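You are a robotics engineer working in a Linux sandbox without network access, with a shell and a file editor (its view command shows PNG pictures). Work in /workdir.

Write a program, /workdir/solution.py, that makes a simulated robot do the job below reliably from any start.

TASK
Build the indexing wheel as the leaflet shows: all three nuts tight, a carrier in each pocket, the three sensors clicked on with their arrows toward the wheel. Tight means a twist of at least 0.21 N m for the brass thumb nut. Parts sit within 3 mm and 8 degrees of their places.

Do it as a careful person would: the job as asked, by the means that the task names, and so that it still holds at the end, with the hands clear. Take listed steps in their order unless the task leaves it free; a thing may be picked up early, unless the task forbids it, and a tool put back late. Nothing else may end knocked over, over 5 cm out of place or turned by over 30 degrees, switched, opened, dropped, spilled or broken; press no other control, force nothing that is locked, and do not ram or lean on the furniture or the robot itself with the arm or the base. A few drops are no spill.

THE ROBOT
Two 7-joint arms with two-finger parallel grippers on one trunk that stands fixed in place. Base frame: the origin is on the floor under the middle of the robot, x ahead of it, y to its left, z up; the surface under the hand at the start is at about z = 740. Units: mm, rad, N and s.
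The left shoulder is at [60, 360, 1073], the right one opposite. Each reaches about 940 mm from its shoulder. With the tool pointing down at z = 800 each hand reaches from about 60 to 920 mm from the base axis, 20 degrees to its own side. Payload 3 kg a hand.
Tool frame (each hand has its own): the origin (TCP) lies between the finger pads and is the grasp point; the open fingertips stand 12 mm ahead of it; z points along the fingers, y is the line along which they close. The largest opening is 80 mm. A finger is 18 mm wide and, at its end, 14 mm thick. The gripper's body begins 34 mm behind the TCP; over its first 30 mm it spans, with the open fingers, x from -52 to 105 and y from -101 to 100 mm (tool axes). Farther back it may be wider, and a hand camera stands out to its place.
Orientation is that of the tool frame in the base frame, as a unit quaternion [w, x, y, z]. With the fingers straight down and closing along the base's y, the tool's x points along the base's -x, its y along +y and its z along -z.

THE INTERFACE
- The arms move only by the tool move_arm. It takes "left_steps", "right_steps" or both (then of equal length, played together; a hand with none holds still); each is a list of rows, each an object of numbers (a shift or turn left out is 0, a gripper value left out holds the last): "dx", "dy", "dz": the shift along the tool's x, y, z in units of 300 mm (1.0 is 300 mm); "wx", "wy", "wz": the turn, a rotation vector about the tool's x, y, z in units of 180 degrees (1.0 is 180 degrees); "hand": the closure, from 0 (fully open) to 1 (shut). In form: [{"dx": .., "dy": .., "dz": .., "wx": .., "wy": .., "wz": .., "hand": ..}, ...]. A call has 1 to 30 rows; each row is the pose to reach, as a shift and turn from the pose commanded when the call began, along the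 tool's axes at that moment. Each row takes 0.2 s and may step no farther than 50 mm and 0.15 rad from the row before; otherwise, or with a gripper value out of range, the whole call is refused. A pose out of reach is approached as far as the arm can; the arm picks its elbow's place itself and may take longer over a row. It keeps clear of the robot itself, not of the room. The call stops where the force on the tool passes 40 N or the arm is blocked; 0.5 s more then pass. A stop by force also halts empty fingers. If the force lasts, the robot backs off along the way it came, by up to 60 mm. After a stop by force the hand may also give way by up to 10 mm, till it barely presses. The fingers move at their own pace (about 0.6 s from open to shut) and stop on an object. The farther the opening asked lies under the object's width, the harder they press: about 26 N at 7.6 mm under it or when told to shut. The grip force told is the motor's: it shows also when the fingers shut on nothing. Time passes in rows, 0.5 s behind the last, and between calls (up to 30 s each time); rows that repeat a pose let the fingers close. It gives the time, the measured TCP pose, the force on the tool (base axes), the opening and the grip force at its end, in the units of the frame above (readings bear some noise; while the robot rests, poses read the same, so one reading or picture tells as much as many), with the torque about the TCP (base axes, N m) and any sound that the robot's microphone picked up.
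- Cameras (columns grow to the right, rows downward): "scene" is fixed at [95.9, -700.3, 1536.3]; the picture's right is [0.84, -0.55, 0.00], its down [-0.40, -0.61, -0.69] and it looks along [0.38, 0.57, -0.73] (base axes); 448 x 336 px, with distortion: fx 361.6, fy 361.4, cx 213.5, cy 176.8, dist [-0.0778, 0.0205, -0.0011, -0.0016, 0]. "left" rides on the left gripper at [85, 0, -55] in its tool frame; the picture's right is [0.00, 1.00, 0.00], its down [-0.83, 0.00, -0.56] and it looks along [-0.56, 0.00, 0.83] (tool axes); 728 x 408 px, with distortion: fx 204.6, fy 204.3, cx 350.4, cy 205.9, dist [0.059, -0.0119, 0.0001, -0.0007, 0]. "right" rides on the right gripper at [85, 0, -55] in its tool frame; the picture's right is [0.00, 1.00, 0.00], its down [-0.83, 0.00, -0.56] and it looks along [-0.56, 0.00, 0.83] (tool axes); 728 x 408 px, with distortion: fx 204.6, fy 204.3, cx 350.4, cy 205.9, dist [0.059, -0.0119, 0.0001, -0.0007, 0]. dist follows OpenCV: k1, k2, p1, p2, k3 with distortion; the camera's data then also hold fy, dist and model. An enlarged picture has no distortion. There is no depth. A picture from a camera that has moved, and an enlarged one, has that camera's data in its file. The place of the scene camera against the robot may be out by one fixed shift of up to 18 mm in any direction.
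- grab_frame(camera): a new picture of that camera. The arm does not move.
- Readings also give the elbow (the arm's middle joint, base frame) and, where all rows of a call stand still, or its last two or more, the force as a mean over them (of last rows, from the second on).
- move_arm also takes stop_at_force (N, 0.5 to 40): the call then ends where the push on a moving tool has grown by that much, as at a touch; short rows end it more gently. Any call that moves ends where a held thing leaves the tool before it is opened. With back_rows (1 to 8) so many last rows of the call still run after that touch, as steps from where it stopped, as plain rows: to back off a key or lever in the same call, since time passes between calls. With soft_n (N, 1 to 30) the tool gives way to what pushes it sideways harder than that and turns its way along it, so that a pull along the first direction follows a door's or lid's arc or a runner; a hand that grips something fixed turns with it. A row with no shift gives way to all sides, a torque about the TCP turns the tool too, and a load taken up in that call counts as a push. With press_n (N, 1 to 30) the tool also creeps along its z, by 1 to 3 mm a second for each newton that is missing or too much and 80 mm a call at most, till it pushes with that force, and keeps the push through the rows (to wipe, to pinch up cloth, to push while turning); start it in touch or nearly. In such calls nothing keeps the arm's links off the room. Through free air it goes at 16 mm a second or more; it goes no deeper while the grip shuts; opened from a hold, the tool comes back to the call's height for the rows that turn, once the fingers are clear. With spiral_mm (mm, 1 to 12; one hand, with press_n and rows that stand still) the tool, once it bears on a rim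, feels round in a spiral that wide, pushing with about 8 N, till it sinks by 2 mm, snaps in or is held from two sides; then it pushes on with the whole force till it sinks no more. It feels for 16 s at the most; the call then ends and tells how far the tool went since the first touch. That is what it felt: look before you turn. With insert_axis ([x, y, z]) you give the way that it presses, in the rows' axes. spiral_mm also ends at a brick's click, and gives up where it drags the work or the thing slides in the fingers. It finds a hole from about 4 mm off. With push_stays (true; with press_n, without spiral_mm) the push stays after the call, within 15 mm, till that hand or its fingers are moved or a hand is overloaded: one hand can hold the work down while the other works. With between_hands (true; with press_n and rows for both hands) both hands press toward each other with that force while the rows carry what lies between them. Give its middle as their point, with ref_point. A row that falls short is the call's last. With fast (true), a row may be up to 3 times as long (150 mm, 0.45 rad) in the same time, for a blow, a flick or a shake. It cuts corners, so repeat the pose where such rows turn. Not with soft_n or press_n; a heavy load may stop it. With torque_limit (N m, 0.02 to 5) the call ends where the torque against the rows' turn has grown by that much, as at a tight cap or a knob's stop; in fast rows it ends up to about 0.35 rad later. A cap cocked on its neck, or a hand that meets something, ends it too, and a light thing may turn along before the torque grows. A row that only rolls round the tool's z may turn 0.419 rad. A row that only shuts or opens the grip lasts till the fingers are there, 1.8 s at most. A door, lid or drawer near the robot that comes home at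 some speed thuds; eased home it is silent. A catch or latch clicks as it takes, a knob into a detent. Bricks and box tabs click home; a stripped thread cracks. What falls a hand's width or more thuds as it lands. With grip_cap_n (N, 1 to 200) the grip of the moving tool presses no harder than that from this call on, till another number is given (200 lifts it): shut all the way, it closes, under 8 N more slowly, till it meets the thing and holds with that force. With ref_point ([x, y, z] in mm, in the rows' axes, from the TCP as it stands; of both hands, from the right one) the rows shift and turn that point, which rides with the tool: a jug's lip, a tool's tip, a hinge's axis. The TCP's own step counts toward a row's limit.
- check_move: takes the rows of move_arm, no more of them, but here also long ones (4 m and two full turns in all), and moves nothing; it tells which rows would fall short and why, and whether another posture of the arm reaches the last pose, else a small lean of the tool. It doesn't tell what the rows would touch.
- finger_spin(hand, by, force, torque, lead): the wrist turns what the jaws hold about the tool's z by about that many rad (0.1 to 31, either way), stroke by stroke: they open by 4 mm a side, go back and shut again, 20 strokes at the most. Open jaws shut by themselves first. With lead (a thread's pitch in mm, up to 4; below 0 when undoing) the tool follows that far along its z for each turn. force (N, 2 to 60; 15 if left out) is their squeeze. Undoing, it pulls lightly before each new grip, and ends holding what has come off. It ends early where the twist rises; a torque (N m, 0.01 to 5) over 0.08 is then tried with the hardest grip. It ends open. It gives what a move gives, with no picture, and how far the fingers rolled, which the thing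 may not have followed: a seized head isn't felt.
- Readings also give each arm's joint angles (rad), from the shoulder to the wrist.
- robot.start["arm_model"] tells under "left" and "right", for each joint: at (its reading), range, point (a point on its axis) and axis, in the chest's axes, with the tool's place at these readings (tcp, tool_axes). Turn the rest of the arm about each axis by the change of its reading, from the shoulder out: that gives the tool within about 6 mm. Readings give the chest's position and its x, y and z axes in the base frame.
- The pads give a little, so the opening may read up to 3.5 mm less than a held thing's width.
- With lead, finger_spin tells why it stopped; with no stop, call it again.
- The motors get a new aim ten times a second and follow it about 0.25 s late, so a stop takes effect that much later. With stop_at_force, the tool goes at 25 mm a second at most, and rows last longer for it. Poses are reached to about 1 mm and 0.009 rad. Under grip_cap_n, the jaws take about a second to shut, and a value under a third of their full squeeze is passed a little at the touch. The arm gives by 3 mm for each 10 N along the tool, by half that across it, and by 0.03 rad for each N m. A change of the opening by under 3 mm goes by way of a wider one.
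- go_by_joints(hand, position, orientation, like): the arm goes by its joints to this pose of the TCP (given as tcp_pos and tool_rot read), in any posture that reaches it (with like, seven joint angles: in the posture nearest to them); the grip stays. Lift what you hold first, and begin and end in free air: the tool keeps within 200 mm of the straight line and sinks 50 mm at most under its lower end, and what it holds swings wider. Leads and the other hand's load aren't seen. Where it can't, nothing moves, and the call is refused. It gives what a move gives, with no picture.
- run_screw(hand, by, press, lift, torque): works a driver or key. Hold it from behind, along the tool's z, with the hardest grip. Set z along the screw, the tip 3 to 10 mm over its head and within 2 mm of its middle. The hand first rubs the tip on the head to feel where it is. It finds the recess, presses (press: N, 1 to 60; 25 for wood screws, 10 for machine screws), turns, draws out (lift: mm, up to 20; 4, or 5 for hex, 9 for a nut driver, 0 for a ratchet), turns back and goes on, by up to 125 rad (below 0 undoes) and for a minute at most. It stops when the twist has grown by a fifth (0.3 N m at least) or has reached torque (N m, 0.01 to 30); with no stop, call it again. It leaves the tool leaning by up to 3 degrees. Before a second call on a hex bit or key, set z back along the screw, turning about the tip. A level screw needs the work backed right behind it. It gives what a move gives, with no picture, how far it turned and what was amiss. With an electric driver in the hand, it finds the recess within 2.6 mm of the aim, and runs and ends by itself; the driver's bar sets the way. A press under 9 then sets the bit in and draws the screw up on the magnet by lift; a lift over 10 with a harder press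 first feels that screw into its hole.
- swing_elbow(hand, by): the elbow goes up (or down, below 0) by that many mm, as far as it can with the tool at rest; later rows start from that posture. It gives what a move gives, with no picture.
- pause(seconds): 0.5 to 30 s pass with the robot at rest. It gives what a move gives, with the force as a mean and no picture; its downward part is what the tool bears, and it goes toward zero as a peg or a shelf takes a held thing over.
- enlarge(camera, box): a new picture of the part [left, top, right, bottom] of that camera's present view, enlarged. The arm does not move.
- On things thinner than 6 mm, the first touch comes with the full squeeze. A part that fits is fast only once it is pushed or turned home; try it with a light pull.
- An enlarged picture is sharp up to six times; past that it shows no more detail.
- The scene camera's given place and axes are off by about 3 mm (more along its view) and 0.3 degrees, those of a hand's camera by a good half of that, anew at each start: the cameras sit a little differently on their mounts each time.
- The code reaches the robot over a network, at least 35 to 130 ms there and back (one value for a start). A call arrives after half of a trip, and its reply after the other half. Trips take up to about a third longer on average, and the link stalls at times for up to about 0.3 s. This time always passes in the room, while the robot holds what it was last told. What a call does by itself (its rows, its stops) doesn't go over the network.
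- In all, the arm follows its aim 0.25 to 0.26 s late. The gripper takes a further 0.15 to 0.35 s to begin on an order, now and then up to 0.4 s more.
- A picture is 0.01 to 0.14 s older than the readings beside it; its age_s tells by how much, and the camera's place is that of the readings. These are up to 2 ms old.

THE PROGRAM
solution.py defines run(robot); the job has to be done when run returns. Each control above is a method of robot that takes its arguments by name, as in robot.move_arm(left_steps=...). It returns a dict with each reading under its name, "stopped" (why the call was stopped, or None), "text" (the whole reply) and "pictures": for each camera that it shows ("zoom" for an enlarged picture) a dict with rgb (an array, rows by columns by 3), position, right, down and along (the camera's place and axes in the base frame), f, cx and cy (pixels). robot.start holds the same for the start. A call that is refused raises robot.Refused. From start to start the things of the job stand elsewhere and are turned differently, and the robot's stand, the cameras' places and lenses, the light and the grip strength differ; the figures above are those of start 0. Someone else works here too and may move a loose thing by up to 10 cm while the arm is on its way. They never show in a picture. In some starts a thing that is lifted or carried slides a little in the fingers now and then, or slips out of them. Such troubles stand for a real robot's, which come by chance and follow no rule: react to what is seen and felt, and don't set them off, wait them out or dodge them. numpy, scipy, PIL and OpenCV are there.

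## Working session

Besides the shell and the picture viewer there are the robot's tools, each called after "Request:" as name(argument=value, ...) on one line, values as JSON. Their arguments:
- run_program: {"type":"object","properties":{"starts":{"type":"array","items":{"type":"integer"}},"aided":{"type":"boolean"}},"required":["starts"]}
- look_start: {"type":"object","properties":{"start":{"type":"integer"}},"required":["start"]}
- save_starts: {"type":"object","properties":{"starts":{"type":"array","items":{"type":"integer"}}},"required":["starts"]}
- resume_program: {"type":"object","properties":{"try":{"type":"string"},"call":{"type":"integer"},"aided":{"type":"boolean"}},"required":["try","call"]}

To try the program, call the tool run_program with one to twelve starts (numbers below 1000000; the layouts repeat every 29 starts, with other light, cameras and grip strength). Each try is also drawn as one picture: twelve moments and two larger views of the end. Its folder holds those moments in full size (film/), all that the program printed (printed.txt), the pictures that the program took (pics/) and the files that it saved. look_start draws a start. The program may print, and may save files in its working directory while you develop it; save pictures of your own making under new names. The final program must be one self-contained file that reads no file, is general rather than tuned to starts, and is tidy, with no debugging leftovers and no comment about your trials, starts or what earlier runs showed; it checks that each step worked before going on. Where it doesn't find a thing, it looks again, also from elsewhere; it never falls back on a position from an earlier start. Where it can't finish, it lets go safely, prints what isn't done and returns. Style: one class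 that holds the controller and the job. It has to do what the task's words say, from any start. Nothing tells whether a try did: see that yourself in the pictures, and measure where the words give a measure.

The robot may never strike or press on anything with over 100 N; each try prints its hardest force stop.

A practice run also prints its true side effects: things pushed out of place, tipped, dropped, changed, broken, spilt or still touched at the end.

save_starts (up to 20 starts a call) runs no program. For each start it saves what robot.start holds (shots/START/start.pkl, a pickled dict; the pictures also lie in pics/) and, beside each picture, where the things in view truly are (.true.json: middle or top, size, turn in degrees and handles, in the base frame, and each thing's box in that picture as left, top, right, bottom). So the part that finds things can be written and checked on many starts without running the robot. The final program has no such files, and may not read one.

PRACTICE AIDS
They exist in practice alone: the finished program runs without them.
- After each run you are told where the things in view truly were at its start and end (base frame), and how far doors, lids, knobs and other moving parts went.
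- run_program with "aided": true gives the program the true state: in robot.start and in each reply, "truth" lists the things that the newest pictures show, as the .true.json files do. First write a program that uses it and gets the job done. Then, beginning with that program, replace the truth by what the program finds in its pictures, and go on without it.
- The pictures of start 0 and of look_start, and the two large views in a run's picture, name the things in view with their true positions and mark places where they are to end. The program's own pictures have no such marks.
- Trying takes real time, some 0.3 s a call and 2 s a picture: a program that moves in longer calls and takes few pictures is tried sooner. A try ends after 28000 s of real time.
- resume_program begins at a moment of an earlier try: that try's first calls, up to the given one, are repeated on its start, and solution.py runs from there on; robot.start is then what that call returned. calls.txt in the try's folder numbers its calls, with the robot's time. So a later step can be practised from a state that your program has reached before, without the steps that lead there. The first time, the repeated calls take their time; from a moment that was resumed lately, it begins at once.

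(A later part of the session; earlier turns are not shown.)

```bash
cd /workdir && cat src/a_head.py src/b_model.py
```

```text
"""Builds the indexing wheel that the leaflet shows, with two arms and their hand cameras.

Lengths are in mm and angles in rad. A pose is a 4 x 4 matrix in the robot's base frame. A part's
frame has its origin in the middle of its foot; the plate's frame has it on top, under the shaft,
with x toward the tall post. An edge model is an array of short 3D strokes, shaped (n, 2, 3).
"""
import itertools

import cv2
import numpy as np
from scipy.spatial import KDTree
from scipy.spatial.transform import Rotation


# ---------------------------------------------------------------------------------- geometry

def pose(xyz=(0, 0, 0), yaw=0.0, pitch=0.0, roll=0.0):
    frame = np.eye(4)
    frame[:3, :3] = Rotation.from_euler("ZYX", [yaw, pitch, roll]).as_matrix()
    frame[:3, 3] = xyz
    return frame


def tool_pose(xyz, yaw=0.0, lean=0.0):
    """Fingers down, the camera looking along `yaw`; a positive lean raises the camera."""
    return pose(xyz, yaw, lean + np.pi)


def nudged(frame, shift, turn=(0, 0, 0)):
    """The pose shifted, and turned about its own origin, both in its parent's axes."""
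    frame = frame.copy()
    frame[:3, :3] = Rotation.from_rotvec(turn).as_matrix() @ frame[:3, :3]
    frame[:3, 3] += shift
    return frame


def raised(frame, height):
    return nudged(frame, (0, 0, height))


def placed(frame, x, y):
    return nudged(frame, (x - frame[0, 3], y - frame[1, 3], 0))


def turned(spot):
    """Upright poses at the spot, turned every way."""
    return [pose(spot, yaw) for yaw in np.radians(range(0, 360, 15))]


def apply(frame, points):
    return np.asarray(points, float) @ frame[:3, :3].T + frame[:3, 3]


def stands(frame):
    return frame[2, 2] > 0.95


def distance(first, second):
    return np.linalg.norm(first[:3, 3] - second[:3, 3])


def turn_between(first, second):
    return Rotation.from_matrix(first[:3, :3].T @ second[:3, :3]).as_rotvec()


def angle_between(first, second):
    return np.linalg.norm(turn_between(first, second))


def wrap(angle):
    return (angle + np.pi) % (2 * np.pi) - np.pi


def arc(radius, centre=(0, 0), first=0, last=360, corners=73):
    angles = np.radians(np.linspace(first, last, corners))
    return np.c_[np.cos(angles), np.sin(angles)] * radius + centre


def rectangle(half_x, half_y, centre=(0, 0)):
    return np.array([(1, 1), (-1, 1), (-1, -1), (1, -1), (1, 1)]) * (half_x, half_y) + centre


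def arrow(tip, tail, half_width):
    return np.array([(tip, 0), (tail, half_width), (tail, -half_width), (tip, 0)])


def level(line, *heights):
    """A plane figure repeated at each of the heights."""
    return np.vstack([np.c_[line, np.full(len(line), float(z))] for z in heights])


def strokes(line, spacing):
    """The edge model of a 3D polyline."""
    run_length = np.r_[0, np.cumsum(np.linalg.norm(np.diff(line, axis=0), axis=1))]
    count = max(1, round(run_length[-1] / spacing))
    at = ((np.arange(count) + 0.5) * run_length[-1] / count)[:, None] + (0, 0.02)
    return np.stack([np.interp(at, run_length, line[:, axis]) for axis in range(3)], -1)


def outline(spacing, *figures):
    """The edge model of plane figures, each given with its height."""
    return np.vstack([strokes(level(line, z), spacing) for line, z in figures])


def lattice(xs, ys, zs):
    return np.stack(np.meshgrid(xs, ys, zs, indexing="ij"), -1).reshape(-1, 3).astype(float)


# ------------------------------------------------------------------------------------ vision

def project(view, points):
    local = (points - view["camera"][:3, 3]) @ view["camera"][:3, :3]
    return view["f"] * local[..., :2] / np.maximum(local[..., 2:], 1) + view["centre"]


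def sample(image, pixels):
    """The image's values at the pixels; outside it, those of its border."""
    columns = np.clip(np.rint(pixels[..., 0]), 0, image.shape[1] - 1).astype(int)
    rows = np.clip(np.rint(pixels[..., 1]), 0, image.shape[0] - 1).astype(int)
    return image[rows, columns]


def in_sight(view, points):
    """Which points lie within the picture and not behind the hand that took it."""
    pixels = project(view, points)
    seen = np.all((pixels > 3) & (pixels < np.array(view["log"].shape[1::-1]) - 4), axis=1)
    to_tool = np.linalg.inv(view["tool"])
    eye = apply(to_tool, view["camera"][:3, 3])
    rays = apply(to_tool, points) - eye + 1e-9
    for box in hand_boxes(view["opening"])[:5]:
        cuts = (box[:, None] - eye) / rays
        enter, leave = cuts.min(0).max(1), cuts.max(0).min(1)
        seen &= (enter > leave) | (enter > 0.995)
    return seen


def edge_field(view, blur):
    """Edge direction per pixel as a complex number of doubled angle, of size 0 to 1."""
    if ("field", blur) not in view:
        smooth = cv2.GaussianBlur(view["log"], (0, 0), blur)
        down, right = np.gradient(smooth, axis=(0, 1))
        tensor = ((right + 1j * down) ** 2).sum(2)
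        field = -tensor / (abs(tensor) + (0.035 / (blur + 0.3)) ** 2)
        field[[0, -1]] = field[:, [0, -1]] = 0
        view["field", blur] = field
    return view["field", blur]


def sweep(view, edges, places, blur):
    """How well the edges, shifted to each of the places, agree with the picture (-1 to 1)."""
    scores = []
    for chunk in np.array_split(places, 1 + len(places) * len(edges) // 200000):
        pixels = project(view, chunk[:, None, None] + edges)
        along = (pixels[:, :, 1] - pixels[:, :, 0]) @ (1, -1j)
        along /= abs(along) + 1e-12
        scores.append((sample(edge_field(view, blur), pixels[:, :, 0]) * along ** 2).real.mean(1))
    return np.concatenate(scores)


def nearest_edges(view, edges, reach):
    """For each stroke: the picture's edge within `reach` pixels, its normal and a weight."""
    pixels = project(view, edges)
    at, along = pixels[:, 0], pixels[:, 1] - pixels[:, 0]
    along /= np.linalg.norm(along, axis=1, keepdims=True) + 1e-12
    normal = along[:, ::-1] * (-1, 1)
    steps = np.arange(-reach - 1.5, reach + 1.6, 0.5)
    profile = 0
    for side in (-1, 0, 1):
        spots = (at + side * along)[:, None] + steps[:, None] * normal[:, None]
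        profile = profile + cv2.remap(view["log"], spots.astype(np.float32), None,
                                      cv2.INTER_LINEAR, borderMode=cv2.BORDER_REPLICATE) / 3
    slope = np.linalg.norm(profile[:, 4:] - profile[:, :-4], axis=2)
    before, middle, after, steps = slope[:, :-2], slope[:, 1:-1], slope[:, 2:], steps[3:-3]
    merit = (middle >= np.maximum(before, after)) * middle / (middle + 0.15)
    best = np.arange(len(at)), (merit * np.exp(-0.5 * (steps / reach) ** 2)).argmax(1)
    bend = np.maximum(2 * middle - before - after, 1e-6)[best]
    offset = steps[best[1]] + np.clip(0.25 * (after - before)[best] / bend, -0.25, 0.25)
    weight = (merit[best] > 0) * np.clip((middle[best] - 0.025) / 0.07, 0, 1)
    return at + offset[:, None] * normal, normal, weight


def align(scene, spread, reaches):
    """Fits parameters, zero give or take `spread`, so that modelled edges meet the pictures'.

    `scene(parameters)` lists (view, edges) pairs. Returns the parameters and the share of the
    edges in sight that were met.
    """
    spread = np.asarray(spread, float)
    x = np.zeros(len(spread))

    def drawn(parameters):
        return np.vstack([project(view, edges[:, 0]) for view, edges in scene(parameters * spread)])

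    for reach in reaches:
        pairs = scene(x * spread)
        found = [nearest_edges(view, edges, reach) for view, edges in pairs]
        target, normal, weight = (np.concatenate(column) for column in zip(*found))
        seen = np.concatenate([in_sight(view, edges[:, 0]) for view, edges in pairs])
        here = drawn(x)
        miss = ((here - target) * normal).sum(1)
        slopes = np.stack([((drawn(x + 1e-4 * unit) - here) * normal).sum(1) * 1e4
                           for unit in np.eye(len(x))], 1)
        step = np.zeros(len(x))
        for _ in range(6):
            trust = seen * weight / (1 + ((miss + slopes @ step) * 4 / reach) ** 2)
            step = -np.linalg.solve(slopes.T @ (slopes * trust[:, None]) + np.eye(len(x)),
                                    slopes.T @ (trust * miss) + x)
        x = x + step
    met = seen & (weight > 0.2) & (abs(miss + slopes @ step) < 0.6 * reaches[-1])
    return x * spread, met.sum() / max(seen.sum(), 0.4 * len(seen))


def behind(view, points, frame, half_x, half_y):
    """Which points a rectangle in the frame's xy plane hides from the view."""
    to_frame = np.linalg.inv(frame)
    eye, points = apply(to_frame, view["camera"][:3, 3]), apply(to_frame, points)
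    share = eye[2] / (eye[2] - points[:, 2:] + 1e-9)
    cut = abs(eye + share * (points - eye))
    return (share[:, 0] > 0) & (share[:, 0] < 1.01) & (cut[:, 0] < half_x) & (cut[:, 1] < half_y)


# ------------------------------------------------------------------------------- the robot

SHOULDER = {"left": np.array([60.0, 360.0, 1073.0]), "right": np.array([60.0, -360.0, 1073.0])}
SIDE = {"left": 1, "right": -1}
WRIST_BEHIND, WRIST_ASIDE = 207.0, 88.0    # the wrist's centre as seen from the TCP
WRIST_REACH = (228.0, 706.0)               # its usable distance from the shoulder
FINGERTIP = 12.0                           # from the TCP to the fingertips
FULL_OPENING = 80.0
OVERHEAD = 1030.0                          # at this height the hand clears all on the table
CAMERA_MOUNT = np.array([[0, -0.82701, -0.56219, 85], [1, 0, 0, 0],
                         [0, -0.56219, 0.82701, -55], [0, 0, 0, 1]])


def hand_boxes(opening):
    """Lowest and highest corner, in the tool's frame, of boxes that enclose the hand."""
    pad = opening / 2
    return np.array([
        [(-9, pad, -9), (9, pad + 15, 12)], [(-9, -pad - 15, -9), (9, -pad, 12)],
        [(-11, pad + 5, -34), (11, pad + 27, -9)], [(-11, -pad - 27, -34), (11, -pad - 5, -9)],
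        [(-20, -102, -64), (20, 102, -34)],          # palm
        [(-30, -106, -108), (30, 106, -64)],
        [(-53, -20, -98), (-20, 20, -49)],           # box on the back
        [(72, -14, -98), (108, 14, -55)],            # camera
        [(20, -7, -112), (85, 7, -74)],              # its stalk
        [(-47, -90, -160), (47, 90, -108)],          # flange
        [(-52, -52, -290), (52, 52, -160)],          # wrist
    ])


def heading(tool):
    return np.arctan2(-tool[0, 1], tool[1, 1])


def azimuth(hand, tool):
    x, y = tool[:2, 3] - SHOULDER[hand][:2]
    return np.arctan2(y, x)


def wrist_roll(hand, tool):
    """How far the arm's last joint stands from the middle of its range."""
    return wrap(SIDE[hand] * (heading(tool) - azimuth(hand, tool)) + np.pi / 4)


def swung(hand, tool, x, y):
    """The pose moved to x and y, and turned as the whole arm turns on its way there."""
    moved = placed(tool, x, y)
    return nudged(moved, (0, 0, 0), (0, 0, azimuth(hand, moved) - azimuth(hand, tool)))


def overreach(hand, tool):
    """By how much the wrist would be too far from the shoulder (above 0) or too near (below)."""
    axis = tool[:3, 2]
    flange = tool[:3, 3] - WRIST_BEHIND * axis - SHOULDER[hand]
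    inward = -flange * (1, 1, 0)
    inward -= axis * (axis @ inward)
    reach = np.linalg.norm(flange + WRIST_ASIDE * inward / np.linalg.norm(inward))
    return reach - np.clip(reach, *WRIST_REACH)


def eased(hand, tool):
    """The pose, tilted about the TCP just as far as the arm needs to reach it."""
    hinge = pose(yaw=azimuth(hand, tool))[:3, 1]
    for _ in range(45):
        excess = overreach(hand, tool)
        if not excess:
            break
        tool = nudged(tool, (0, 0, 0), -0.01 * np.sign(excess) * hinge)
    return tool


def between(hand, start, end, step):
    """Poses from after `start` up to `end`, a row apart, turning the way that the wrist can."""
    turn = (azimuth(hand, end) - azimuth(hand, start)
            + SIDE[hand] * (wrist_roll(hand, end) - wrist_roll(hand, start)))
    tilt = turn_between(nudged(start, (0, 0, 0), (0, 0, turn)), end)
    rows = 1 + int(max(distance(start, end) / step, np.linalg.norm([turn, *tilt]) / 0.125))
    shift = end[:3, 3] - start[:3, 3]
    return [nudged(start @ nudged(np.eye(4), (0, 0, 0), share * tilt), share * shift,
                   (0, 0, share * turn)) for share in np.arange(1, rows + 1) / rows]


def route(hand, start, corners, step):
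    """Poses within reach, a row apart, along straight lines through the corners."""
    poses = [start]
    for first, second in zip((start, *corners), corners):
        if second is corners[-1] or not np.allclose(first, second, atol=0.01):
            for target in between(hand, first, second, step):
                target = eased(hand, target)
                sharp = angle_between(poses[-1], target) > 0.135
                poses += between(hand, poses[-1], target, step) if sharp else [target]
    return poses[1:]


def overlook(hand, x, y):
    """A pose, comfortable for the arm, from which the camera sees the table around a spot."""
    ray = (max(x, 300), np.clip(y, -330, 330)) - SHOULDER[hand][:2]
    ray *= np.clip(np.linalg.norm(ray), 370, 700) / np.linalg.norm(ray)
    return tool_pose((*(SHOULDER[hand][:2] + ray), OVERHEAD), 0, 0.3)


def clearances(tool, opening, points):
    """The distance from each box of the hand to the nearest of the points."""
    local = apply(np.linalg.inv(tool), points)
    local = local[(local[:, 2] < FINGERTIP + 15) & (abs(local[:, :2]).max(1) < 125)]
    boxes = hand_boxes(opening)[:, :, None]
    outside = np.maximum(np.maximum(boxes[:, 0] - local, local - boxes[:, 1]), 0)
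    return np.sqrt((outside ** 2).sum(2).min(1, initial=np.inf))


def effort(hand, tool, opening, obstacles):
    """How awkward a pose is for the arm and how near it comes to things; inf if it won't do."""
    roll = abs(wrist_roll(hand, tool))
    outward, sideways, _ = -tool[:3, 2] @ pose(yaw=azimuth(hand, tool))[:3, :3]
    if roll > 2.5 or outward < -0.31 or abs(sideways) > 0.31:
        return np.inf
    lowest = tool[2, 3] + (hand_boxes(opening) * tool[2, :3]).min(1).sum(1).min()
    if lowest < TABLE_Z + 1 or overreach(hand, tool) or overreach(hand, raised(tool, 12)):
        return np.inf
    gaps = clearances(tool, opening, obstacles[obstacles[:, 2] > lowest - 1])
    if gaps.min() < 1.2:
        return np.inf
    radius = np.linalg.norm(tool[:2, 3] - SHOULDER[hand][:2])
    return (6 * (np.maximum(0, 1 - gaps / 15) ** 2).sum() + 0.1 * roll ** 2 + radius / 250
            + 4 * abs(outward) + 8 * abs(sideways))


# --------------------------------------------------------------------------------- the kit

TABLE_Z = 740.0
PLATE_Z = TABLE_Z + 45.7
PLATE_HALF = (111.4, 104.35)
RAIL_RADIUS = 81.0
PINS = [(46.46, 66.35), (-46.46, -66.35)]
STUDS = [(46.46, -66.35), (-46.46, 66.35)]
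PEGS = [(-94.0, 30.0), (-94.0, -30.0)]
POST = (98.0, 0.0)
POCKETS = [(48, 0), (0, 48), (0, -48), (-48, 0)]
PIN_TOP, STUD_TOP, SHAFT_TOP, PEG_TOP, POST_TOP = 35.0, 40.5, 66.7, 11.5, 55.0
PLATE_EDGES = np.vstack(
    [outline(6, (rectangle(*PLATE_HALF), 0))]
    + [outline(0.8, (arc(1.97, screw), 0.9)) for screw in rectangle(96, 88)[:4]])
LEAFLET_HALF = (150, 210)
LEAFLET_SHEET = pose((0, 0, 5), pitch=-np.pi / 3) @ pose((150, 0, 0))    # from its foot's front edge
LEAFLET_EDGES = apply(LEAFLET_SHEET, outline(12, (rectangle(*LEAFLET_HALF), 0)))


def plate_edges(plate, view):
    """The plate's rim, its screws, and the flanks of its two black pins as this view sees them."""
    eye = apply(np.linalg.inv(plate), view["camera"][:3, 3])[:2]
    edges = [PLATE_EDGES]
    for pin, side in itertools.product(PINS, (-3.83, 3.83)):
        across = (pin - eye)[::-1] * (-1, 1) / np.linalg.norm(pin - eye)
        edges.append(strokes(level([pin + side * across], 6, 31), 2.5))
    return apply(plate, np.vstack(edges))


def surface(prisms):
    """Points on upright prisms, each given as its plane figure, its bottom and its top."""
    return np.vstack([outline(3, (figure, z))[:, 0]
                      for figure, bottom, top in prisms for z in [*np.arange(top, bottom, -15), bottom]])


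PLATE_SURFACE = np.vstack([lattice(range(-104, 105, 13), range(-97, 98, 13), [0]), surface(
    [(arc(4, spot), 0, PIN_TOP) for spot in PINS] + [(arc(4, spot), 0, STUD_TOP) for spot in STUDS]
    + [(arc(4, spot), 0, PEG_TOP) for spot in PEGS]
    + [(arc(4), 40, SHAFT_TOP), (rectangle(7, 7), 0, 40), (rectangle(8, 10, POST), 0, 45),
       (rectangle(3, 6, POST), 45, POST_TOP), (rectangle(*PLATE_HALF), -30, 0)])])


def surroundings(leaflet, sides):
    """Points on the leaflet's stand, on walls over the table's sides and on the arms' columns."""
    sheet = apply(LEAFLET_SHEET, lattice(np.arange(-150, 151, 10), np.arange(-210, 211, 10), [0]))
    flanks = lattice(np.arange(0, 191, 10), (-210, 210), np.arange(5, 266, 15))
    flanks = flanks[flanks[:, 2] <= 5 + np.sqrt(3) * flanks[:, 0]]
    heights = TABLE_Z + np.arange(0, 320, 20)
    walls = lattice(np.arange(100, 1000, 15), list(sides.values()), heights)
    columns = [level(arc(100, shoulder[:2], corners=41), *heights) for shoulder in SHOULDER.values()]
    return np.vstack([apply(leaflet, np.vstack([sheet, flanks])), walls, *columns])


PITCH = 1.25          # of the threads
TIGHT = 0.26          # N m; the task's 0.21 with a margin, if it is felt in two grips
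FIRM = 0.34           # N m; a twist that needs to be felt only once

# The leaflet's steps: the kind of part, its place on the plate, the top of what it goes over, and
# how far it has to slide down by itself because the palm would otherwise meet the shaft.
STEPS = (
    [("spacer", pose((*spot, 0)), PIN_TOP, 0) for spot in PINS]
    + [("spacer", pose((*spot, 0)), STUD_TOP, 0) for spot in STUDS]
    + [("rail", pose((0, side * RAIL_RADIUS, 16), side * np.pi / 2), STUD_TOP, 4)
       for side in (1, -1)]
    + [("nut", pose((*spot, 26)), STUD_TOP, 0) for spot in STUDS]
    + [(kind, pose((0, 0, z)), SHAFT_TOP, slide) for kind, z, slide in
       (("ring", 0, 21), ("wheel", 10, 5), ("wheel", 27, 0), ("collar", 44, 0), ("nut", 52, 0))]
    + [("carrier", pose((*spot, 0)), 32.0, 0) for spot in POCKETS]
    + [("sensor", pose((*spot, 0)), PEG_TOP, 0) for spot in PEGS]
    + [("scanner", pose((*POST, 45), np.pi), POST_TOP, 0)])
```

```bash
cd /workdir && cat src/c_kinds.py src/d_find.py
```

```text
HEADSTAND = (2, 0)


def quartered(figure):
    return [apply(pose(yaw=k * np.pi / 2), level(figure, 0))[:, :2] for k in range(4)]


def round_kind(radius, bore, height, tone, fingertips, corners=73, **particulars):
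    rim = arc(radius, corners=corners)
    return dict(dict(
        tone=tone, height=height, fingertips=fingertips, period=0, falls=[(1, 0)],
        edges=np.vstack([outline(radius / 6, (rim, height)), outline(bore / 4, (arc(bore), height))]),
        face=level(arc((radius + bore) / 2, corners=9), height),
        prisms=[(rim, 0, height)],
        grips=[((0, 0), yaw, 2 * radius) for yaw in range(0, 360, 15)]), **particulars)


def sensor_kind(half_x, half_y, mark, tone):
    rim = rectangle(half_x, half_y)
    return dict(
        tone=tone, height=32, fingertips=16, period=360,
        falls=[(1, 0), (-1, 0), (0, 1), (0, -1), HEADSTAND],
        edges=np.vstack([outline(half_y / 4, (rim, 31.8)), outline(1.5, (mark, 32.1))]),
        face=strokes(level(rectangle(half_x - 2, half_y - 2), 32), half_y)[:, 0],
        prisms=[(rim, 0, 32)],
        grips=[((0, 0), 90 * k, 2 * (half_y, half_x)[k % 2]) for k in range(4)])


def rail_kind():
    centre = (-RAIL_RADIUS, 0)
    holes = arc(RAIL_RADIUS, centre, -35, 35, 2)
    rim = np.vstack([arc(RAIL_RADIUS + 10.95, centre, -35, 35), arc(10.85, holes[1], 35, 215),
                     arc(RAIL_RADIUS - 11, centre, 35, -35), arc(10.85, holes[0], 145, 325)])
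    spots = zip(arc(RAIL_RADIUS, centre, -24, 24, 5), range(-24, 25, 12))
    return dict(
        tone="dark", height=10, fingertips=3, period=360, falls=[],
        edges=np.vstack([outline(4, (rim, 10))] + [outline(2, (arc(4.68, h), 10)) for h in holes]),
        face=level(arc(RAIL_RADIUS, centre, -27, 27, 9), 10),
        prisms=[(rim, 0, 10)],
        grips=[(spot, angle + yaw, 22) for spot, angle in spots for yaw in (-90, 90)])


def wheel_kind():
    tooth, pocket = arc(58, first=22, last=68), arc(21.35, (48, 0), 282, 78)
    disc = np.vstack(quartered(np.vstack([pocket, tooth])))
    return dict(
        tone="purple", height=17, fingertips=8, period=90, falls=[],
        edges=np.vstack([outline(5, (disc, 5)), outline(1.8, (rectangle(7.3, 7.3), 17))]),
        face=level(np.vstack(quartered(np.array([(22, 22), (34, 34)]))), 5),
        prisms=[(disc, 0, 5), (arc(16), 5, 17)],
        grips=[((0, 0), yaw, 32) for yaw in range(0, 360, 15)])


# Per kind of part: its colour, its height, the height at which the fingertips hold it, the turn in
# degrees after which it looks the same (0 if round), the quarter turns of pitch and roll by which
# it may fall over, the edges and some spots of its top face, the prisms that make it up, and its
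# grips (spot, yaw in degrees, width).
KINDS = {
    "spacer": round_kind(8.96, 4.65, 16, "plain", 2.5),
    "rail": rail_kind(),
    "nut": round_kind(15, 4.4, 16, "brass", 4, corners=13, period=30, falls=[(1, 0), HEADSTAND],
                      prisms=[(arc(8), 0, 5), (arc(15, corners=13), 5, 16)],
                      grips=[((0, 0), yaw, 29) for yaw in range(15, 360, 30)]),
    "ring": round_kind(16.9, 10.4, 10, "green", 2),
    "wheel": wheel_kind(),
    "collar": round_kind(13.95, 4.65, 8, "plain", 1.5),
    "carrier": round_kind(15.9, 8.6, 45.9, "plain", 34.5, falls=[(1.06, 0), HEADSTAND],
                          prisms=[(arc(18.7), 0, 17), (arc(16), 17, 46)]),
    "sensor": sensor_kind(10.7, 8.9, arrow(8.25, -5.35, 6.33), "orange"),
    "scanner": sensor_kind(12.7, 19.9, arrow(9, -6, 9), "dark"),
}
SURFACES = {kind: surface(model["prisms"]) for kind, model in KINDS.items()}
TIPPING_LEANS = (-0.55, 0.9)    # as far as the hand can lean with its fingertips at the table


def fingers_over(spot, height, yaw, lean):
    """The tool's pose over a spot, with the lowest corner of its fingertips at the height."""
    return tool_pose((*spot, height + FINGERTIP * np.cos(lean) + 9 * np.sin(abs(lean))), yaw, lean)


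def top_grips(kind, leans=(0,), off_centre=0):
    """The (tool's pose in the part's frame, width) of each way to grip a standing part."""
    model = KINDS[kind]
    return [(fingers_over(spot, model["fingertips"], np.radians(yaw), lean), width)
            for (spot, yaw, width), lean in itertools.product(model["grips"], leans)
            if np.linalg.norm(spot) < off_centre + 1]


def span(kind, grip):
    """How far apart the fingers have to be to pass the part at this grip."""
    local = apply(np.linalg.inv(grip), SURFACES[kind])
    return 2 * abs(local[abs(local[:, 0]) < 12, 1]).max()


def skew_grips(kind):
    """Grips at a slant to the part's sides, which swing it round as the fingers shut."""
    grips = [grip @ pose(yaw=skew) for grip, _ in top_grips(kind, off_centre=40)
             for skew in (-0.8, -0.5, 0.5, 0.8)]
    return [(grip, span(kind, grip)) for grip in grips if span(kind, grip) + 12 < FULL_OPENING]


def rested(kind, frame):
    """The part's pose, turned as `frame`, when it rests on z = 0 with its middle over the origin."""
    x, y, _ = apply(frame, (0, 0, KINDS[kind]["height"] / 2))
    return nudged(frame, (-x, -y, -apply(frame, SURFACES[kind])[:, 2].min()))


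def rests(kind):
    """The ways in which a part may come to rest after a fall."""
    return [rested(kind, pose((0, 0, 0), 0, pitch * np.pi / 2, roll * np.pi / 2))
            for pitch, roll in ((0, 0), *KINDS[kind]["falls"])]


def level_yaws(part):
    """The four level directions along and across a fallen part."""
    x, y, _ = part[:3, abs(part[2, :3]).argmin()]
    return np.arctan2(y, x) + np.arange(4) * np.pi / 2


def fallen_grips(kind, part, leans):
    """The ways to grip a part that lies on its side or its head, as `top_grips` gives them."""
    part = rested(kind, part)
    height = max(2, apply(part, SURFACES[kind])[:, 2].max() / 2 - 10)
    tools = [fingers_over((0, 0), height, yaw, lean) for yaw in level_yaws(part) for lean in leans]
    grips = [np.linalg.inv(part) @ placed(tool, *(-6 * tool[:2, 2])) for tool in tools]
    return [(grip, span(kind, grip)) for grip in grips if span(kind, grip) + 12 < FULL_OPENING]


def tipped(kind, part):
    """The poses, a little over z = 0, that a fallen part takes on when it is tipped upward."""
    turns = [nudged(part, (0, 0, 0), np.ptp(TIPPING_LEANS) * pose(yaw=yaw)[:3, 0])
             for yaw in level_yaws(part)]
    return [raised(rested(kind, turn), height)
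            for height in (0, 3, 6) for turn in turns if turn[2, 2] > part[2, 2] + 0.5]


# ----------------------------------------------------------------------------- finding parts

def tone_mask(view, tone):
    """Which pixels may be of the named colour."""
    if ("tone", tone) not in view:
        log = view["log"]
        red, blue = log[..., 0] - log[..., 1], log[..., 2] - log[..., 1]
        light = log.mean(2) - np.median(log[::4, ::4])
        view["tone", tone] = {
            "purple": (blue > 0.22) & (red < blue - 0.06),
            "green": red < -0.22,
            "brass": (blue < -0.28) & (red > -0.1) & (red < 0.6),
            "orange": (red > 0.45) & (blue < -0.1),
            "dark": (light < -0.15) & (abs(red) < 0.25) & (blue > -0.08),
            "plain": (light > -0.6) & (abs(red) < 0.25) & (blue > -0.15) & (blue < 0.3),
        }[tone].astype(np.float32)
    return view["tone", tone]


def visible_edges(kind, place, view):
    """A part's edge model: of its top if it stands, else of all that the view can see of it."""
    model = KINDS[kind]
    if stands(place):
        return model["edges"]
    eye = apply(np.linalg.inv(place), view["camera"][:3, 3])
    edges = [model["edges"]] if eye[2] > model["height"] + 20 else []

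    def facing(starts, ends):
        return ((eye[:2] - starts) * (ends - starts)[:, ::-1]) @ (1, -1) > 0

    for figure, bottom, top in model["prisms"]:
        rim = outline(2, (figure, 0))
        near = facing(rim[:, 0, :2], rim[:, 1, :2])
        edges.append(rim[near] + (0, 0, top))
        if figure.max() >= model["prisms"][0][0].max():
            edges.append(rim[near | (eye[2] < bottom)] + (0, 0, bottom))
        sides = facing(figure[:-1], figure[1:])
        flanks = (np.logical_or if len(sides) == 4 else np.logical_xor)(sides, np.roll(sides, 1))
        edges += [strokes(level([corner], bottom, top), 2) for corner in figure[:-1][flanks]]
    return np.vstack(edges)


def scale_at(view, point):
    """Pixels per mm."""
    return view["f"] / np.linalg.norm(point - view["camera"][:3, 3])


def refine(views, kind, guess, slack):
    """The pose near the guess, on the same level, that fits best, and the share of edges met."""
    pairs = [(view, visible_edges(kind, guess, view)) for view in views]
    scale = max(scale_at(view, guess[:3, 3]) for view in views)
    reaches = np.geomspace(np.clip(slack * scale, 3, 20), 1.5 + scale / 6, 6)
    spin = 0.1 if KINDS[kind]["period"] or not stands(guess) else 1e-6

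    def shifted(x):
        return nudged(guess, (x[0], x[1], 0), (0, 0, x[2]))

    x, share = align(lambda x: [(view, apply(shifted(x), edges)) for view, edges in pairs],
                     (slack, slack, spin), reaches)
    return shifted(x), share


def agreement(views, kind, place):
    """How well the pictures' edges run along the part's (-1 to 1)."""
    return np.mean([sweep(view, apply(place, visible_edges(kind, place, view)), np.zeros((1, 3)),
                          max(1, round(scale_at(view, place[:3, 3]) / 3))) for view in views])


def busy(view, kind, places):
    """Those of the places around which the view shows edges and some of the part's colour."""
    tops = places + (0, 0, KINDS[kind]["height"])
    pixels = project(view, tops)
    inside = np.all((pixels > 0) & (pixels < view["log"].shape[1::-1]), axis=1)
    if inside.any():
        window = (int(36 * scale_at(view, np.median(tops[inside], axis=0))) | 1,) * 2
        inside &= sample(cv2.blur(abs(edge_field(view, 1)), window), pixels) > 0.15
        inside &= sample(cv2.blur(tone_mask(view, KINDS[kind]["tone"]), window), pixels) > 0.12
    return places[inside]


def candidates(view, kind, places):
    """Poses, among the places, at which this view may show a standing part of the kind."""
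    model = KINDS[kind]
    places = busy(view, kind, places)
    if not len(places):
        return []
    sparse = model["edges"][::1 + len(model["edges"]) // 64]
    best, best_yaw = np.zeros(len(places)), np.zeros(len(places))
    for yaw in np.radians(np.arange(0, model["period"] or 1, 15 if model["period"] == 30 else 5)):
        turn = pose(yaw=yaw)
        face = project(view, places[:, None] + apply(turn, model["face"]))
        likely = np.flatnonzero(sample(tone_mask(view, model["tone"]), face).mean(1) > 0.7)
        if len(likely):
            score = sweep(view, apply(turn, sparse), places[likely], 1)
            better = likely[score > best[likely]]
            best[likely] = np.maximum(best[likely], score)
            best_yaw[better] = yaw
    poses = []
    while best.max() > 0.4 and len(poses) < 3 + sum(step[0] == kind for step in STEPS):
        index = best.argmax()
        poses.append(pose(places[index], best_yaw[index]))
        best[np.linalg.norm(places - places[index], axis=1) < 16] = 0
    return poses


def find_parts(views, kinds, places, hidden):
    """The standing parts that the views show, as (kind, pose) pairs, the surest first.

    `hidden(view, points)` tells which points the fixed things hide from a view.
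    """
    rated = []
    for view, kind in itertools.product(views, kinds):
        model = KINDS[kind]
        free = places[~hidden(view, places + (0, 0, model["height"]))]
        for guess in candidates(view, kind, free):
            if any(other == kind and share > 0.8 and distance(guess, found) < 8
                   for share, other, found in rated):
                continue
            face = apply(guess, model["face"])
            showing = [v for v in views if (in_sight(v, face) & ~hidden(v, face)).mean() > 0.85]
            if not showing:
                continue
            found, share = refine(showing, kind, guess, 3)
            along = agreement(showing, kind, found)
            tone = np.mean([sample(tone_mask(v, model["tone"]), project(v, face)) for v in showing])
            if tone > 0.3 and min(share, along) > 0.5 and share + along > 1.26:
                rated.append(((share + along) / 2, kind, found))
    parts = []
    for share, kind, found in sorted(rated, key=lambda entry: -entry[0]):
        if all(distance(found, other) > 17 for _, other in parts):
            parts.append((kind, found))
    return parts


def sweep_rests(views, kind, places):
    """For each way that the part may rest, its best (score, pose) at places close together."""
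    middle = places.mean(0)
    for rest in rests(kind):
        options = []
        for yaw in range(0, (KINDS[kind]["period"] or 1) if abs(rest[2, 2]) > 0.9 else 360, 10):
            guess = pose(middle, np.radians(yaw)) @ rest
            scores = np.mean([sweep(view, apply(guess, visible_edges(kind, guess, view)[::2]),
                                    places - middle, max(1, round(scale_at(view, middle))))
                              for view in views], axis=0)
            options.append((scores.max(), nudged(guess, places[scores.argmax()] - middle)))
        yield max(options, key=lambda option: option[0])


def rate(views, kind, guess):
    """How well the part fits near the guess (0 to 1), and at which pose."""
    found, share = refine(views, kind, guess, 2)
    return (share + agreement(views, kind, found)) / 2, found


def suspects(views, kind, places, hidden):
    """The likeliest few places at which a part may have come to rest, any way up."""
    rated = []
    for view in views:
        near = busy(view, kind, places[~hidden(view, places + (0, 0, 9))])
        cells = np.unique(near // 40, axis=0, return_inverse=True)[1].ravel()
        for cell in (near[cells == index] for index in np.unique(cells)):
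            for score, guess in sweep_rests([view], kind, cell):
                if score > 0.33:
                    score, found = rate([view], kind, guess)
                    rated.append((score, *(found - rested(kind, found))[:3, 3]))
    spots = []
    for score, *spot in sorted(rated, reverse=True):
        if score > 0.45 and all(np.linalg.norm(np.subtract(spot, other)) > 25 for other in spots):
            spots.append(np.array(spot))
            SCORES.append(score)  #dev
    return spots[:4]


SCORES = []  #dev
def match_stray(views, kind, spot):
    """How well a part near the spot fits, any way up (0 to 1), and at which pose."""
    options, shifts = [], np.arange(-9, 10, 1.5)
    for _, guess in sweep_rests(views, kind, spot + lattice(shifts, shifts, [0])):
        rest = rested(kind, guess)
        options += [rate(views, kind, pose((guess - rest)[:3, 3], yaw) @ rest)
                    for yaw in np.arange(4) * np.pi / 2]
    SCORES.append([(round(s, 2), p[2, :3].round().tolist(), p[:2, 2].round(1).tolist()) for s, p in sorted(options, key=lambda o: -o[0])[:6]])  #dev
    return max(options, key=lambda option: option[0])


def match_plate(view, guess, span, spin):
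    """The plate's pose within `span` mm and `spin` rad of the guess, and the share of edges met."""
    rim = apply(guess, outline(16, (rectangle(*PLATE_HALF), 0))) - guess[:3, 3]
    shifts = np.arange(-span, span + 1, 3 if span > 10 else 1)
    places = guess[:3, 3] + lattice(shifts, shifts, [0])
    yaws = np.linspace(-spin, spin, 15)
    scores = np.array([sweep(view, apply(pose(yaw=yaw), rim), places, 1.2) for yaw in yaws])
    turn, place = np.unravel_index(scores.argmax(), scores.shape)
    rough = nudged(placed(guess, *places[place, :2]), (0, 0, 0), (0, 0, yaws[turn]))

    def shifted(x):
        return nudged(rough, (x[0], x[1], 0), (0, 0, x[2]))

    x, share = align(lambda x: [(view, apply(shifted(x), PLATE_EDGES))], (2, 2, 0.02), (4, 3, 2, 1.5))
    return shifted(x), share


def match_hold(view, kind, guess):
    """The held part's pose in the tool's frame, allowing for a slide, and the share of edges met."""
    edges = KINDS[kind]["edges"]
    scale = view["f"] / 100
    reaches = np.geomspace(2 * scale, 1.5 + scale / 6, 6)
    spins = (0, -0.1, 0.1) if KINDS[kind]["period"] > 30 else (0,)
    spread = (1, 0.3, 1, 0.01, 0.03, 0.02 if KINDS[kind]["period"] else 1e-6)
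    best, to_beat = (guess, 0), 0
    for slide, tilt, spin in itertools.product((0, 2.5, 5, -2.5), (0, -0.12, 0.12), spins):
        start = nudged(np.eye(4), (0, 0, slide), (0, tilt, spin)) @ guess
        x, share = align(lambda x: [(view, apply(view["tool"] @ nudged(start, x[:3], x[3:]), edges))],
                         spread, reaches)
        if share > to_beat:
            best, to_beat = (nudged(start, x[:3], x[3:]), share), share + 0.05
        if to_beat > 0.87:
            break
    return best
```

```bash
cd /workdir && sed -n 1,360p src/e_builder.py
```

```text
# ---------------------------------------------------------------- the controller and the job

class Builder:
    """A RuntimeError ends one attempt at a step; a LookupError ends the job."""

    def __init__(self, robot):
        self.robot = robot
        self.reading = dict(robot.start)
        self.lens = {hand: dict(f=picture["f"], centre=(picture["cx"], picture["cy"]),
                                size=np.array(picture["rgb"].shape[1::-1]))
                     for hand, picture in robot.start["pictures"].items()}
        self.mount = dict.fromkeys(SIDE, CAMERA_MOUNT)
        self.hand = "left"         # the hand at work; the other one waits out of the way
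        self.aim = self.tool()     # its commanded pose, which no reading gives exactly
        self.held = None           # the kind of part that it holds
        self.hold = None           # that part's pose in the tool's frame
        self.squint = np.zeros(3)  # by how much the camera misjudges that pose
        self.plate = None
        self.leaflet = None
        self.sides = {}            # y of the table's left and right edge
        self.loose = []            # (kind, pose) of the parts that lie about
        self.fitted = []           # (kind, pose in the plate's frame) of those that are on
        self.trail = []            # spots where the part last handled may be
        self.tried = []            # (hand, tool's pose) of this step's grasps so far

    # ------------------------------------------------------------------------------ moving

    def call(self, control, **arguments):
        reply = getattr(self.robot, control)(**arguments)
        self.reading.update(reply)
        self.record(control, arguments, reply)  #dev
        return reply

    def read(self, name):
        return np.array(self.reading[f"{self.hand}_{name}"])

    def tool(self):
        turn = Rotation.from_quat(np.roll(self.read("tool_rot"), -1)).as_rotvec()
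        return nudged(np.eye(4), self.read("tcp_pos"), turn)

    def follow(self, poses, stopped):
        """Keeps track of the commanded pose, around which the tool wobbles by a mm or two."""
        tool = self.tool()
        if "row's line" in str(stopped):
            way = poses[-1][:3, 3] - self.aim[:3, 3]
            row = min(poses, key=lambda row: distance(row, tool))
            self.aim = nudged(row, way * (way @ (tool - row)[:3, 3]) / (way @ way + 1e-9))
        elif stopped or distance(tool, poses[-1]) > 7 or angle_between(tool, poses[-1]) > 0.04:
            self.aim = tool
        else:
            self.aim = poses[-1]

    def play(self, poses, opening=None, **options):
        """Takes the tool through the poses; tells whether it got there without being stopped."""
        for first in range(0, len(poses), 22):
            batch, rows = poses[first:first + 22], []
            for target in batch:
                row = np.r_[apply(np.linalg.inv(self.aim), target[:3, 3]) / 300,
                            turn_between(self.aim, target) / np.pi]
                rows.append(dict(zip(("dx", "dy", "dz", "wx", "wy", "wz"), row.round(7).tolist())))
            if opening is not None:
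                rows[0]["hand"] = float(np.clip(1 - opening / FULL_OPENING, 0, 1))
            stopped = self.call("move_arm", **{f"{self.hand}_steps": rows}, **options)["stopped"]
            self.follow(batch, stopped or "press_n" in options)
            if self.held and (self.read("width") < 5 or "left the tool" in str(stopped)):
                kind, self.held = self.held, None
                self.trail = [(self.trail[0] + self.aim[:2, 3]) / 2, self.aim[:2, 3], self.trail[0]]
                raise RuntimeError(f"the {kind} slipped out of the fingers")
            if stopped:
                return False
        return True

    def move(self, *corners, step=45, opening=None):
        """Moves along straight lines through free air."""
        if not self.play(route(self.hand, self.aim, corners, step), opening):
            raise RuntimeError("the arm was stopped on its way")

    def feel(self, target, step, force):
        """Moves slowly and stops at a touch; tells whether it reached the target."""
        free = self.play(route(self.hand, self.aim, [target], step), stop_at_force=force)
        if free and np.linalg.norm(self.read("contact_force")) < 2.5:
            self.aim = nudged(self.aim, 0.3 * (self.tool() - self.aim)[:3, 3])    # against drift
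        return distance(self.tool(), target) < (4 if free else 2)

    def roll(self, angle, **options):
        """Turns the tool about its own axis; tells whether it turned all the way."""
        angles = np.linspace(0, angle, 2 + int(abs(angle) / 0.4))[1:]
        return self.play([self.aim @ pose(yaw=yaw) for yaw in angles], **options)

    def grip(self, opening):
        """Opens or shuts the fingers with the tool at rest, and gives the width that results."""
        self.play([self.aim], opening)
        return self.read("width")

    def go_by_joints(self, target, like):
        self.call("go_by_joints", hand=self.hand, position=target[:3, 3].tolist(),
                  orientation=np.roll(Rotation.from_matrix(target[:3, :3]).as_quat(), 1).tolist(),
                  like=[float(angle) for angle in like])
        self.follow([target], self.reading["stopped"])

    def settle_elbow(self, slack):
        """Swings the elbow, with the tool at rest, so that it doesn't stand out to the side."""
        wanted = 0.15 - 0.55 * SIDE[self.hand] * azimuth(self.hand, self.aim)
        for _ in range(3):
            joints = self.read("joint angles")
            swing = np.clip(1.2 * (wanted - joints[0]), -0.6, 0.6)
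            if abs(swing) < slack:
                return
            self.go_by_joints(self.aim, joints + (swing, 0, -swing, 0, 0, 0, 0))
            self.note("settle", wanted, joints[:3], self.read("joint angles")[:3], self.read("elbow")[1])  #dev

    def roomy(self, tool):
        """The nearest pose at this height where the hand can turn clear of leaflet and walls."""
        x, y, z = tool[:3, 3]
        upright = tool_pose((x, y, z), heading(tool), np.clip(tool[2, 0], -0.3, 0.3))
        return swung(self.hand, upright, min(x, self.leaflet[0, 3] - 70 + (z - 890) / 2),
                     np.clip(y, self.sides["right"] + 160, self.sides["left"] - 160))

    def aloft(self, tool):
        """The pose raised so far that the hand and its load pass over all that is on the plate."""
        load = apply(self.hold, SURFACES[self.held])[:, 2].max() if self.held else 0
        return raised(tool, max(0, PLATE_Z + 88 + max(FINGERTIP, load) - tool[2, 3]))

    def travel(self, target, opening=None):
        """Goes up, across and down, minding the elbow; in stages where a wall may be near."""
        start, end = self.aloft(self.aim), self.aloft(target)
        corners, side, last = [start, self.roomy(start)], SIDE[self.hand], self.roomy(end)
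        stages, slack = [last[:2, 3]], 0.45
        if side * target[1, 3] > 130 and side * self.sides[self.hand] < 620:
            x, y = last[:2, 3]
            stages, slack = [self.plate[:2, 3], (x, np.clip(y, -300, 300)), (x, y)], 0.18
        for stage in stages:
            self.move(*corners, swung(self.hand, last, *stage), opening=opening)
            self.settle_elbow(slack)
            corners = []
        self.move(end, target)
        tool = self.tool()
        if distance(tool, target) > 9 or angle_between(tool, eased(self.hand, target)) > 0.06:
            raise RuntimeError("the arm fell short of its goal")

    def withdraw(self):
        """Lifts the open hand off a part, slowly at first."""
        height = max(0, PLATE_Z + 105 - self.aim[2, 3])
        clear, top = raised(self.aim, min(height, 21)), raised(self.aim, height)
        self.feel(clear, 3.5, 15)
        self.move(top)

    def rise(self):
        """Lifts the empty hand to where it clears everything."""
        x, y, z = self.aim[:3, 3]
        above = overlook(self.hand, x, y)
        high = raised(self.aim, max(0, OVERHEAD + 30 - z))
        self.move(swung(self.hand, high, above[0, 3], y), swung(self.hand, high, *above[:2, 3]))

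    def park(self):
        self.rise()
        self.go_by_joints(tool_pose((660, SIDE[self.hand] * 350, 1220)), (0, 0.14, 0, 1.5, 0, 1.5, 0))

    def use(self, hand):
        if hand != self.hand:
            self.park()
            self.hand = hand
            self.aim = self.tool()

    # ----------------------------------------------------------------------------- looking

    def look(self, box=None):
        """An undistorted view of a part of the hand camera's picture, or of all of it."""
        box = [int(side) for side in box or (0, 0, *self.lens[self.hand]["size"])]
        self.call("pause", seconds=0.5)
        picture = self.call("enlarge", camera=self.hand, box=box)["pictures"]["zoom"]
        tool = self.tool()
        view = dict(camera=tool @ self.mount[self.hand], tool=tool, opening=self.read("width"),
                    f=picture["f"], centre=np.array([picture["cx"], picture["cy"]]),
                    log=cv2.GaussianBlur(np.log(picture["rgb"] + np.float32(25)), (0, 0), 0.7))
        self.record_view(self.hand, view)  #dev
        return view

    def look_at(self, points, margin):
        """An enlarged view of the points, with a margin in mm around them."""
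        lens = self.lens[self.hand]
        camera = self.tool() @ self.mount[self.hand]
        pixels = project(dict(lens, camera=camera), points)
        margin *= lens["f"] / np.linalg.norm(points.mean(0) - camera[:3, 3])
        full = lens["size"]
        size = full * np.clip(((np.ptp(pixels, axis=0) + 2 * margin) / full).max(), 1 / 6, 1)
        corner = np.clip((pixels.min(0) + pixels.max(0) - size) / 2, 0, full - size)
        return self.look([*corner, *(corner + size)])

    def look_at_part(self, kind, place, margin):
        points = KINDS[kind]["edges"][:, 0] if stands(place) else SURFACES[kind]
        return self.look_at(apply(place, points), margin)

    def hidden(self, view, points):
        return (behind(view, points, self.plate, *PLATE_HALF)
                | behind(view, points, self.leaflet @ LEAFLET_SHEET, *LEAFLET_HALF))

    def find_plate(self):
        """Finds the plate roughly, and gives the wide view that shows it."""
        for x, y in ((430, 0), (560, -40), (480, 80)):
            self.move(tool_pose((x, y, OVERHEAD + 30), 0, 0.15))
            view = self.look()
            self.plate, share = match_plate(view, pose((x + 100, y, PLATE_Z)), 200, 0.25)
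            self.note("plate", share, self.plate[:2, 3])  #dev
            if share > 0.5:
                return view
        raise LookupError("the plate is nowhere to be seen")

    def check_plate(self, tool):
        """Measures the loose plate anew from over its middle, on the way to `tool`."""
        self.travel(self.aloft(swung(self.hand, tool, *self.plate[:2, 3]) @ pose((15, 0, 0))))
        view, found, share = self.look(), self.plate, 0
        for span, spin in ((0, 0), (5, 0.05), (120, 0.3)):
            if share < 0.65:
                found, share = max((found, share), match_plate(view, self.plate, span, spin),
                                   key=lambda match: match[1])
        moved = np.linalg.norm(apply(found - self.plate, level(PINS + STUDS, 0)), axis=1).max()
        self.note("replate", found[:2, 3] - self.plate[:2, 3], turn_between(self.plate, found)[2] * 1000, share, moved, keep=self.plate)  #dev
        if share > 0.5 and moved > 1:
            self.plate = found

    def calibrate(self):
        """Measures the plate's pose and the seat of the hand's camera from views all round."""
        views, side = [], SIDE[self.hand]
        for yaw, lean, aside in ((0, 0.5, -70), (0, 0, 70), (1.57, 0, 0), (2.9, 0, 0),
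                                 (2.9, 0.5, 0), (1.57, 0.45, 0)):
            spot = (35, side * aside, 150) if lean else (15, side * aside, 165)
            self.move(pose(self.plate[:3, 3], -side * yaw) @ tool_pose(spot, 0, lean))
            views.append(self.look_at(apply(self.plate, PLATE_EDGES[:, 0]), 8))

        def fitted(x):
            return nudged(self.plate, (*x[:2], 0), (0, 0, x[2])), nudged(CAMERA_MOUNT, x[3:6], x[6:])

        def scene(x):
            plate, mount = fitted(x)
            seats = [dict(view, camera=view["tool"] @ mount) for view in views]
            return [(view, plate_edges(plate, view)) for view in seats]

        x, share = align(scene, [5, 5, 0.03] + [3] * 3 + [0.006] * 3, (14, 10, 7, 5, 3, 2, 2))
        self.note("cal", self.hand, fitted(x)[0][:2, 3], fitted(x)[0][1, 0] * 1000, x[3:6], x[6:] * 1000, share)  #dev
        if share < 0.5:
            raise LookupError("the plate doesn't look as the leaflet shows it")
        self.plate, self.mount[self.hand] = fitted(x)

    def scan(self):
        """Views from above of the working hand's half of the table."""
        lanes = {"right": ((-140, 0), (-90, -250), (60, -270), (220, -290), (330, -310)),
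                 "left": ((190, 0), (290, 290), (160, 270), (10, 240), (-130, 180))}[self.hand]
        self.rise()
        views = []
        for lane in lanes:
            self.move(overlook(self.hand, *(self.plate[:2, 3] + lane)), opening=FULL_OPENING)
            views.append(self.look((130, 10, 570, 256)))
        return views

    def find_surroundings(self, views):
        """Finds the leaflet behind the plate and the two sides of the table."""
        def support(edges, places):
            seen = [in_sight(view, edges[:, 0] + places.mean(0)) for view in views]
            return sum((sweep(view, edges[part], places, 1.5) * part.sum()
                        for view, part in zip(views, seen) if part.sum() > 5), np.zeros(len(places)))

        x, y = self.plate[:2, 3]
        places = lattice(x + np.arange(150, 300, 3), y + np.arange(-90, 90, 3), [TABLE_Z])
        yaws = np.arange(-10, 11) * 0.02
        scores = np.array([support(apply(pose(yaw=yaw), LEAFLET_EDGES[::2]), places)
                           for yaw in yaws])
        turn, place = np.unravel_index(scores.argmax(), scores.shape)
        self.leaflet = pose(places[place], yaws[turn])
        line = strokes(level([(-200, 0), (400, 0)], 0), 10)
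        for hand, side in SIDE.items():
            places = lattice([x], side * np.arange(440, 720, 2), [TABLE_Z])
            scores = support(line, places)
            nearest = np.argmax(scores > 0.8 * scores.max()) if scores.max() > 20 else -1
            self.sides[hand] = places[nearest, 1] + 14 * side
        self.note("around", self.leaflet[:2, 3] - (x, y), yaws[turn], *self.sides.values())  #dev

    def table(self, spacing):
        return lattice(self.plate[0, 3] + np.arange(-250, 400, spacing),
                       np.arange(self.sides["right"], self.sides["left"], spacing), [TABLE_Z])

    def take_stock(self, views):
        """Renews the list of loose parts wherever these views show the table."""
        kinds = dict.fromkeys(step[0] for step in STEPS[len(self.fitted):])
        found = find_parts(views, kinds, self.table(1.5), self.hidden)
        for kind, place in self.loose:
            face = apply(place, KINDS[kind]["face"])
            shown = any((in_sight(view, face) & ~self.hidden(view, face)).all() for view in views)
            if not shown and all(distance(place, other) > 17 for _, other in found):
                found.append((kind, place))
        self.loose = found
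        self.note("stock", len(found), [(k, p[:2, 3].round().tolist()) for k, p in found])  #dev

    def survey(self):
        self.use("right")
        wide, views = self.find_plate(), []
        for hand in ("right", "left"):
            self.use(hand)
            self.calibrate()
            views += self.scan()
        self.find_surroundings(views + [wide])
        self.take_stock(views)

    def look_around(self, spot):
        self.travel(overlook(self.hand, *spot), FULL_OPENING)
        return self.look_at(level(arc(140, spot, corners=9), TABLE_Z), 10)

    def outlooks(self):
        """Sets of views: of where the part last handled may have gone, then of all the table."""
        yield [self.look_around(spot) for spot in self.trail]
        for hand in sorted(SIDE, key=lambda hand: hand != self.hand):
            self.use(hand)
            yield self.scan()

    def examine(self, kind, spot):
        """Looks at a spot from all sides; gives how well a part fits there, and at which pose."""
        obstacles, options, views = self.obstacles(None), {}, []
        for hand, side in SIDE.items():
            yaws = azimuth(hand, pose(spot)) + side * np.array([-3.05, -1.55, 0, 1.5])
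            tools = [self.roomy(self.aloft(tool_pose(spot, yaw) @ pose((60, 0, 0)))) for yaw in yaws]
            options[hand] = [tool for tool in tools
                             if effort(hand, tool, FULL_OPENING, obstacles) < np.inf]
        self.use(max(SIDE, key=lambda hand: (len(options[hand]), hand == self.hand)))
        marks = level(arc(10, spot[:2], corners=9), spot[2] + 5)
        for tool in options[self.hand]:
            self.travel(tool, FULL_OPENING)
            view = self.look_at(marks, 22 + np.ptp(SURFACES[kind], axis=0).max() / 3)
            if (in_sight(view, marks) & ~self.hidden(view, marks)).all():
                views.append(view)
        if views: result = match_stray(views, kind, spot); self.note("EXAMINE", kind, spot, len(views), result[1][:3, 3], str(SCORES[-1]).replace("np.float64", ""), keep=(kind, spot, len(options[self.hand]))); return result  #dev
        return match_stray(views, kind, spot) if views else (0, pose(spot))

    def at_hand(self, kind):
        return [part for other, part in self.loose if other == kind]

    def missing(self, kind):
        """How many parts of the kind are still needed but not known to be anywhere."""
        return sum(step[0] == kind for step in STEPS[len(self.fitted):]) - len(self.at_hand(kind))

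    def find_stray(self, views, kind):
        """Looks for a part that has fallen over or onto the plate, and lists it if it is found."""
        places = np.vstack([self.table(2), apply(self.plate, lattice(*[range(-106, 107, 2)] * 2, [0]))])
        taken = [self.plate[:3, 3]] + [place[:3, 3] for _, place in self.parts()]
        best = (0.5, None)
        for spot in suspects(views, kind, places[KDTree(taken).query(places)[0] > 17], self.hidden):
            if best[0] < 0.75:
                best = max(best, self.examine(kind, spot), key=lambda match: match[0])
        if best[1] is not None:
            self.loose.append((kind, best[1]))

    def search(self, kind):
        """Looks until all parts of the kind are found, and how those stand that have moved."""
        known = [part for _, part in self.loose if stands(part)]
        for views in self.outlooks():
            self.take_stock(views)
            for part in self.at_hand(kind):
                if HEADSTAND in KINDS[kind]["falls"] and all(distance(part, old) > 8 for old in known):
                    score, seen = self.examine(kind, part[:3, 3])
```

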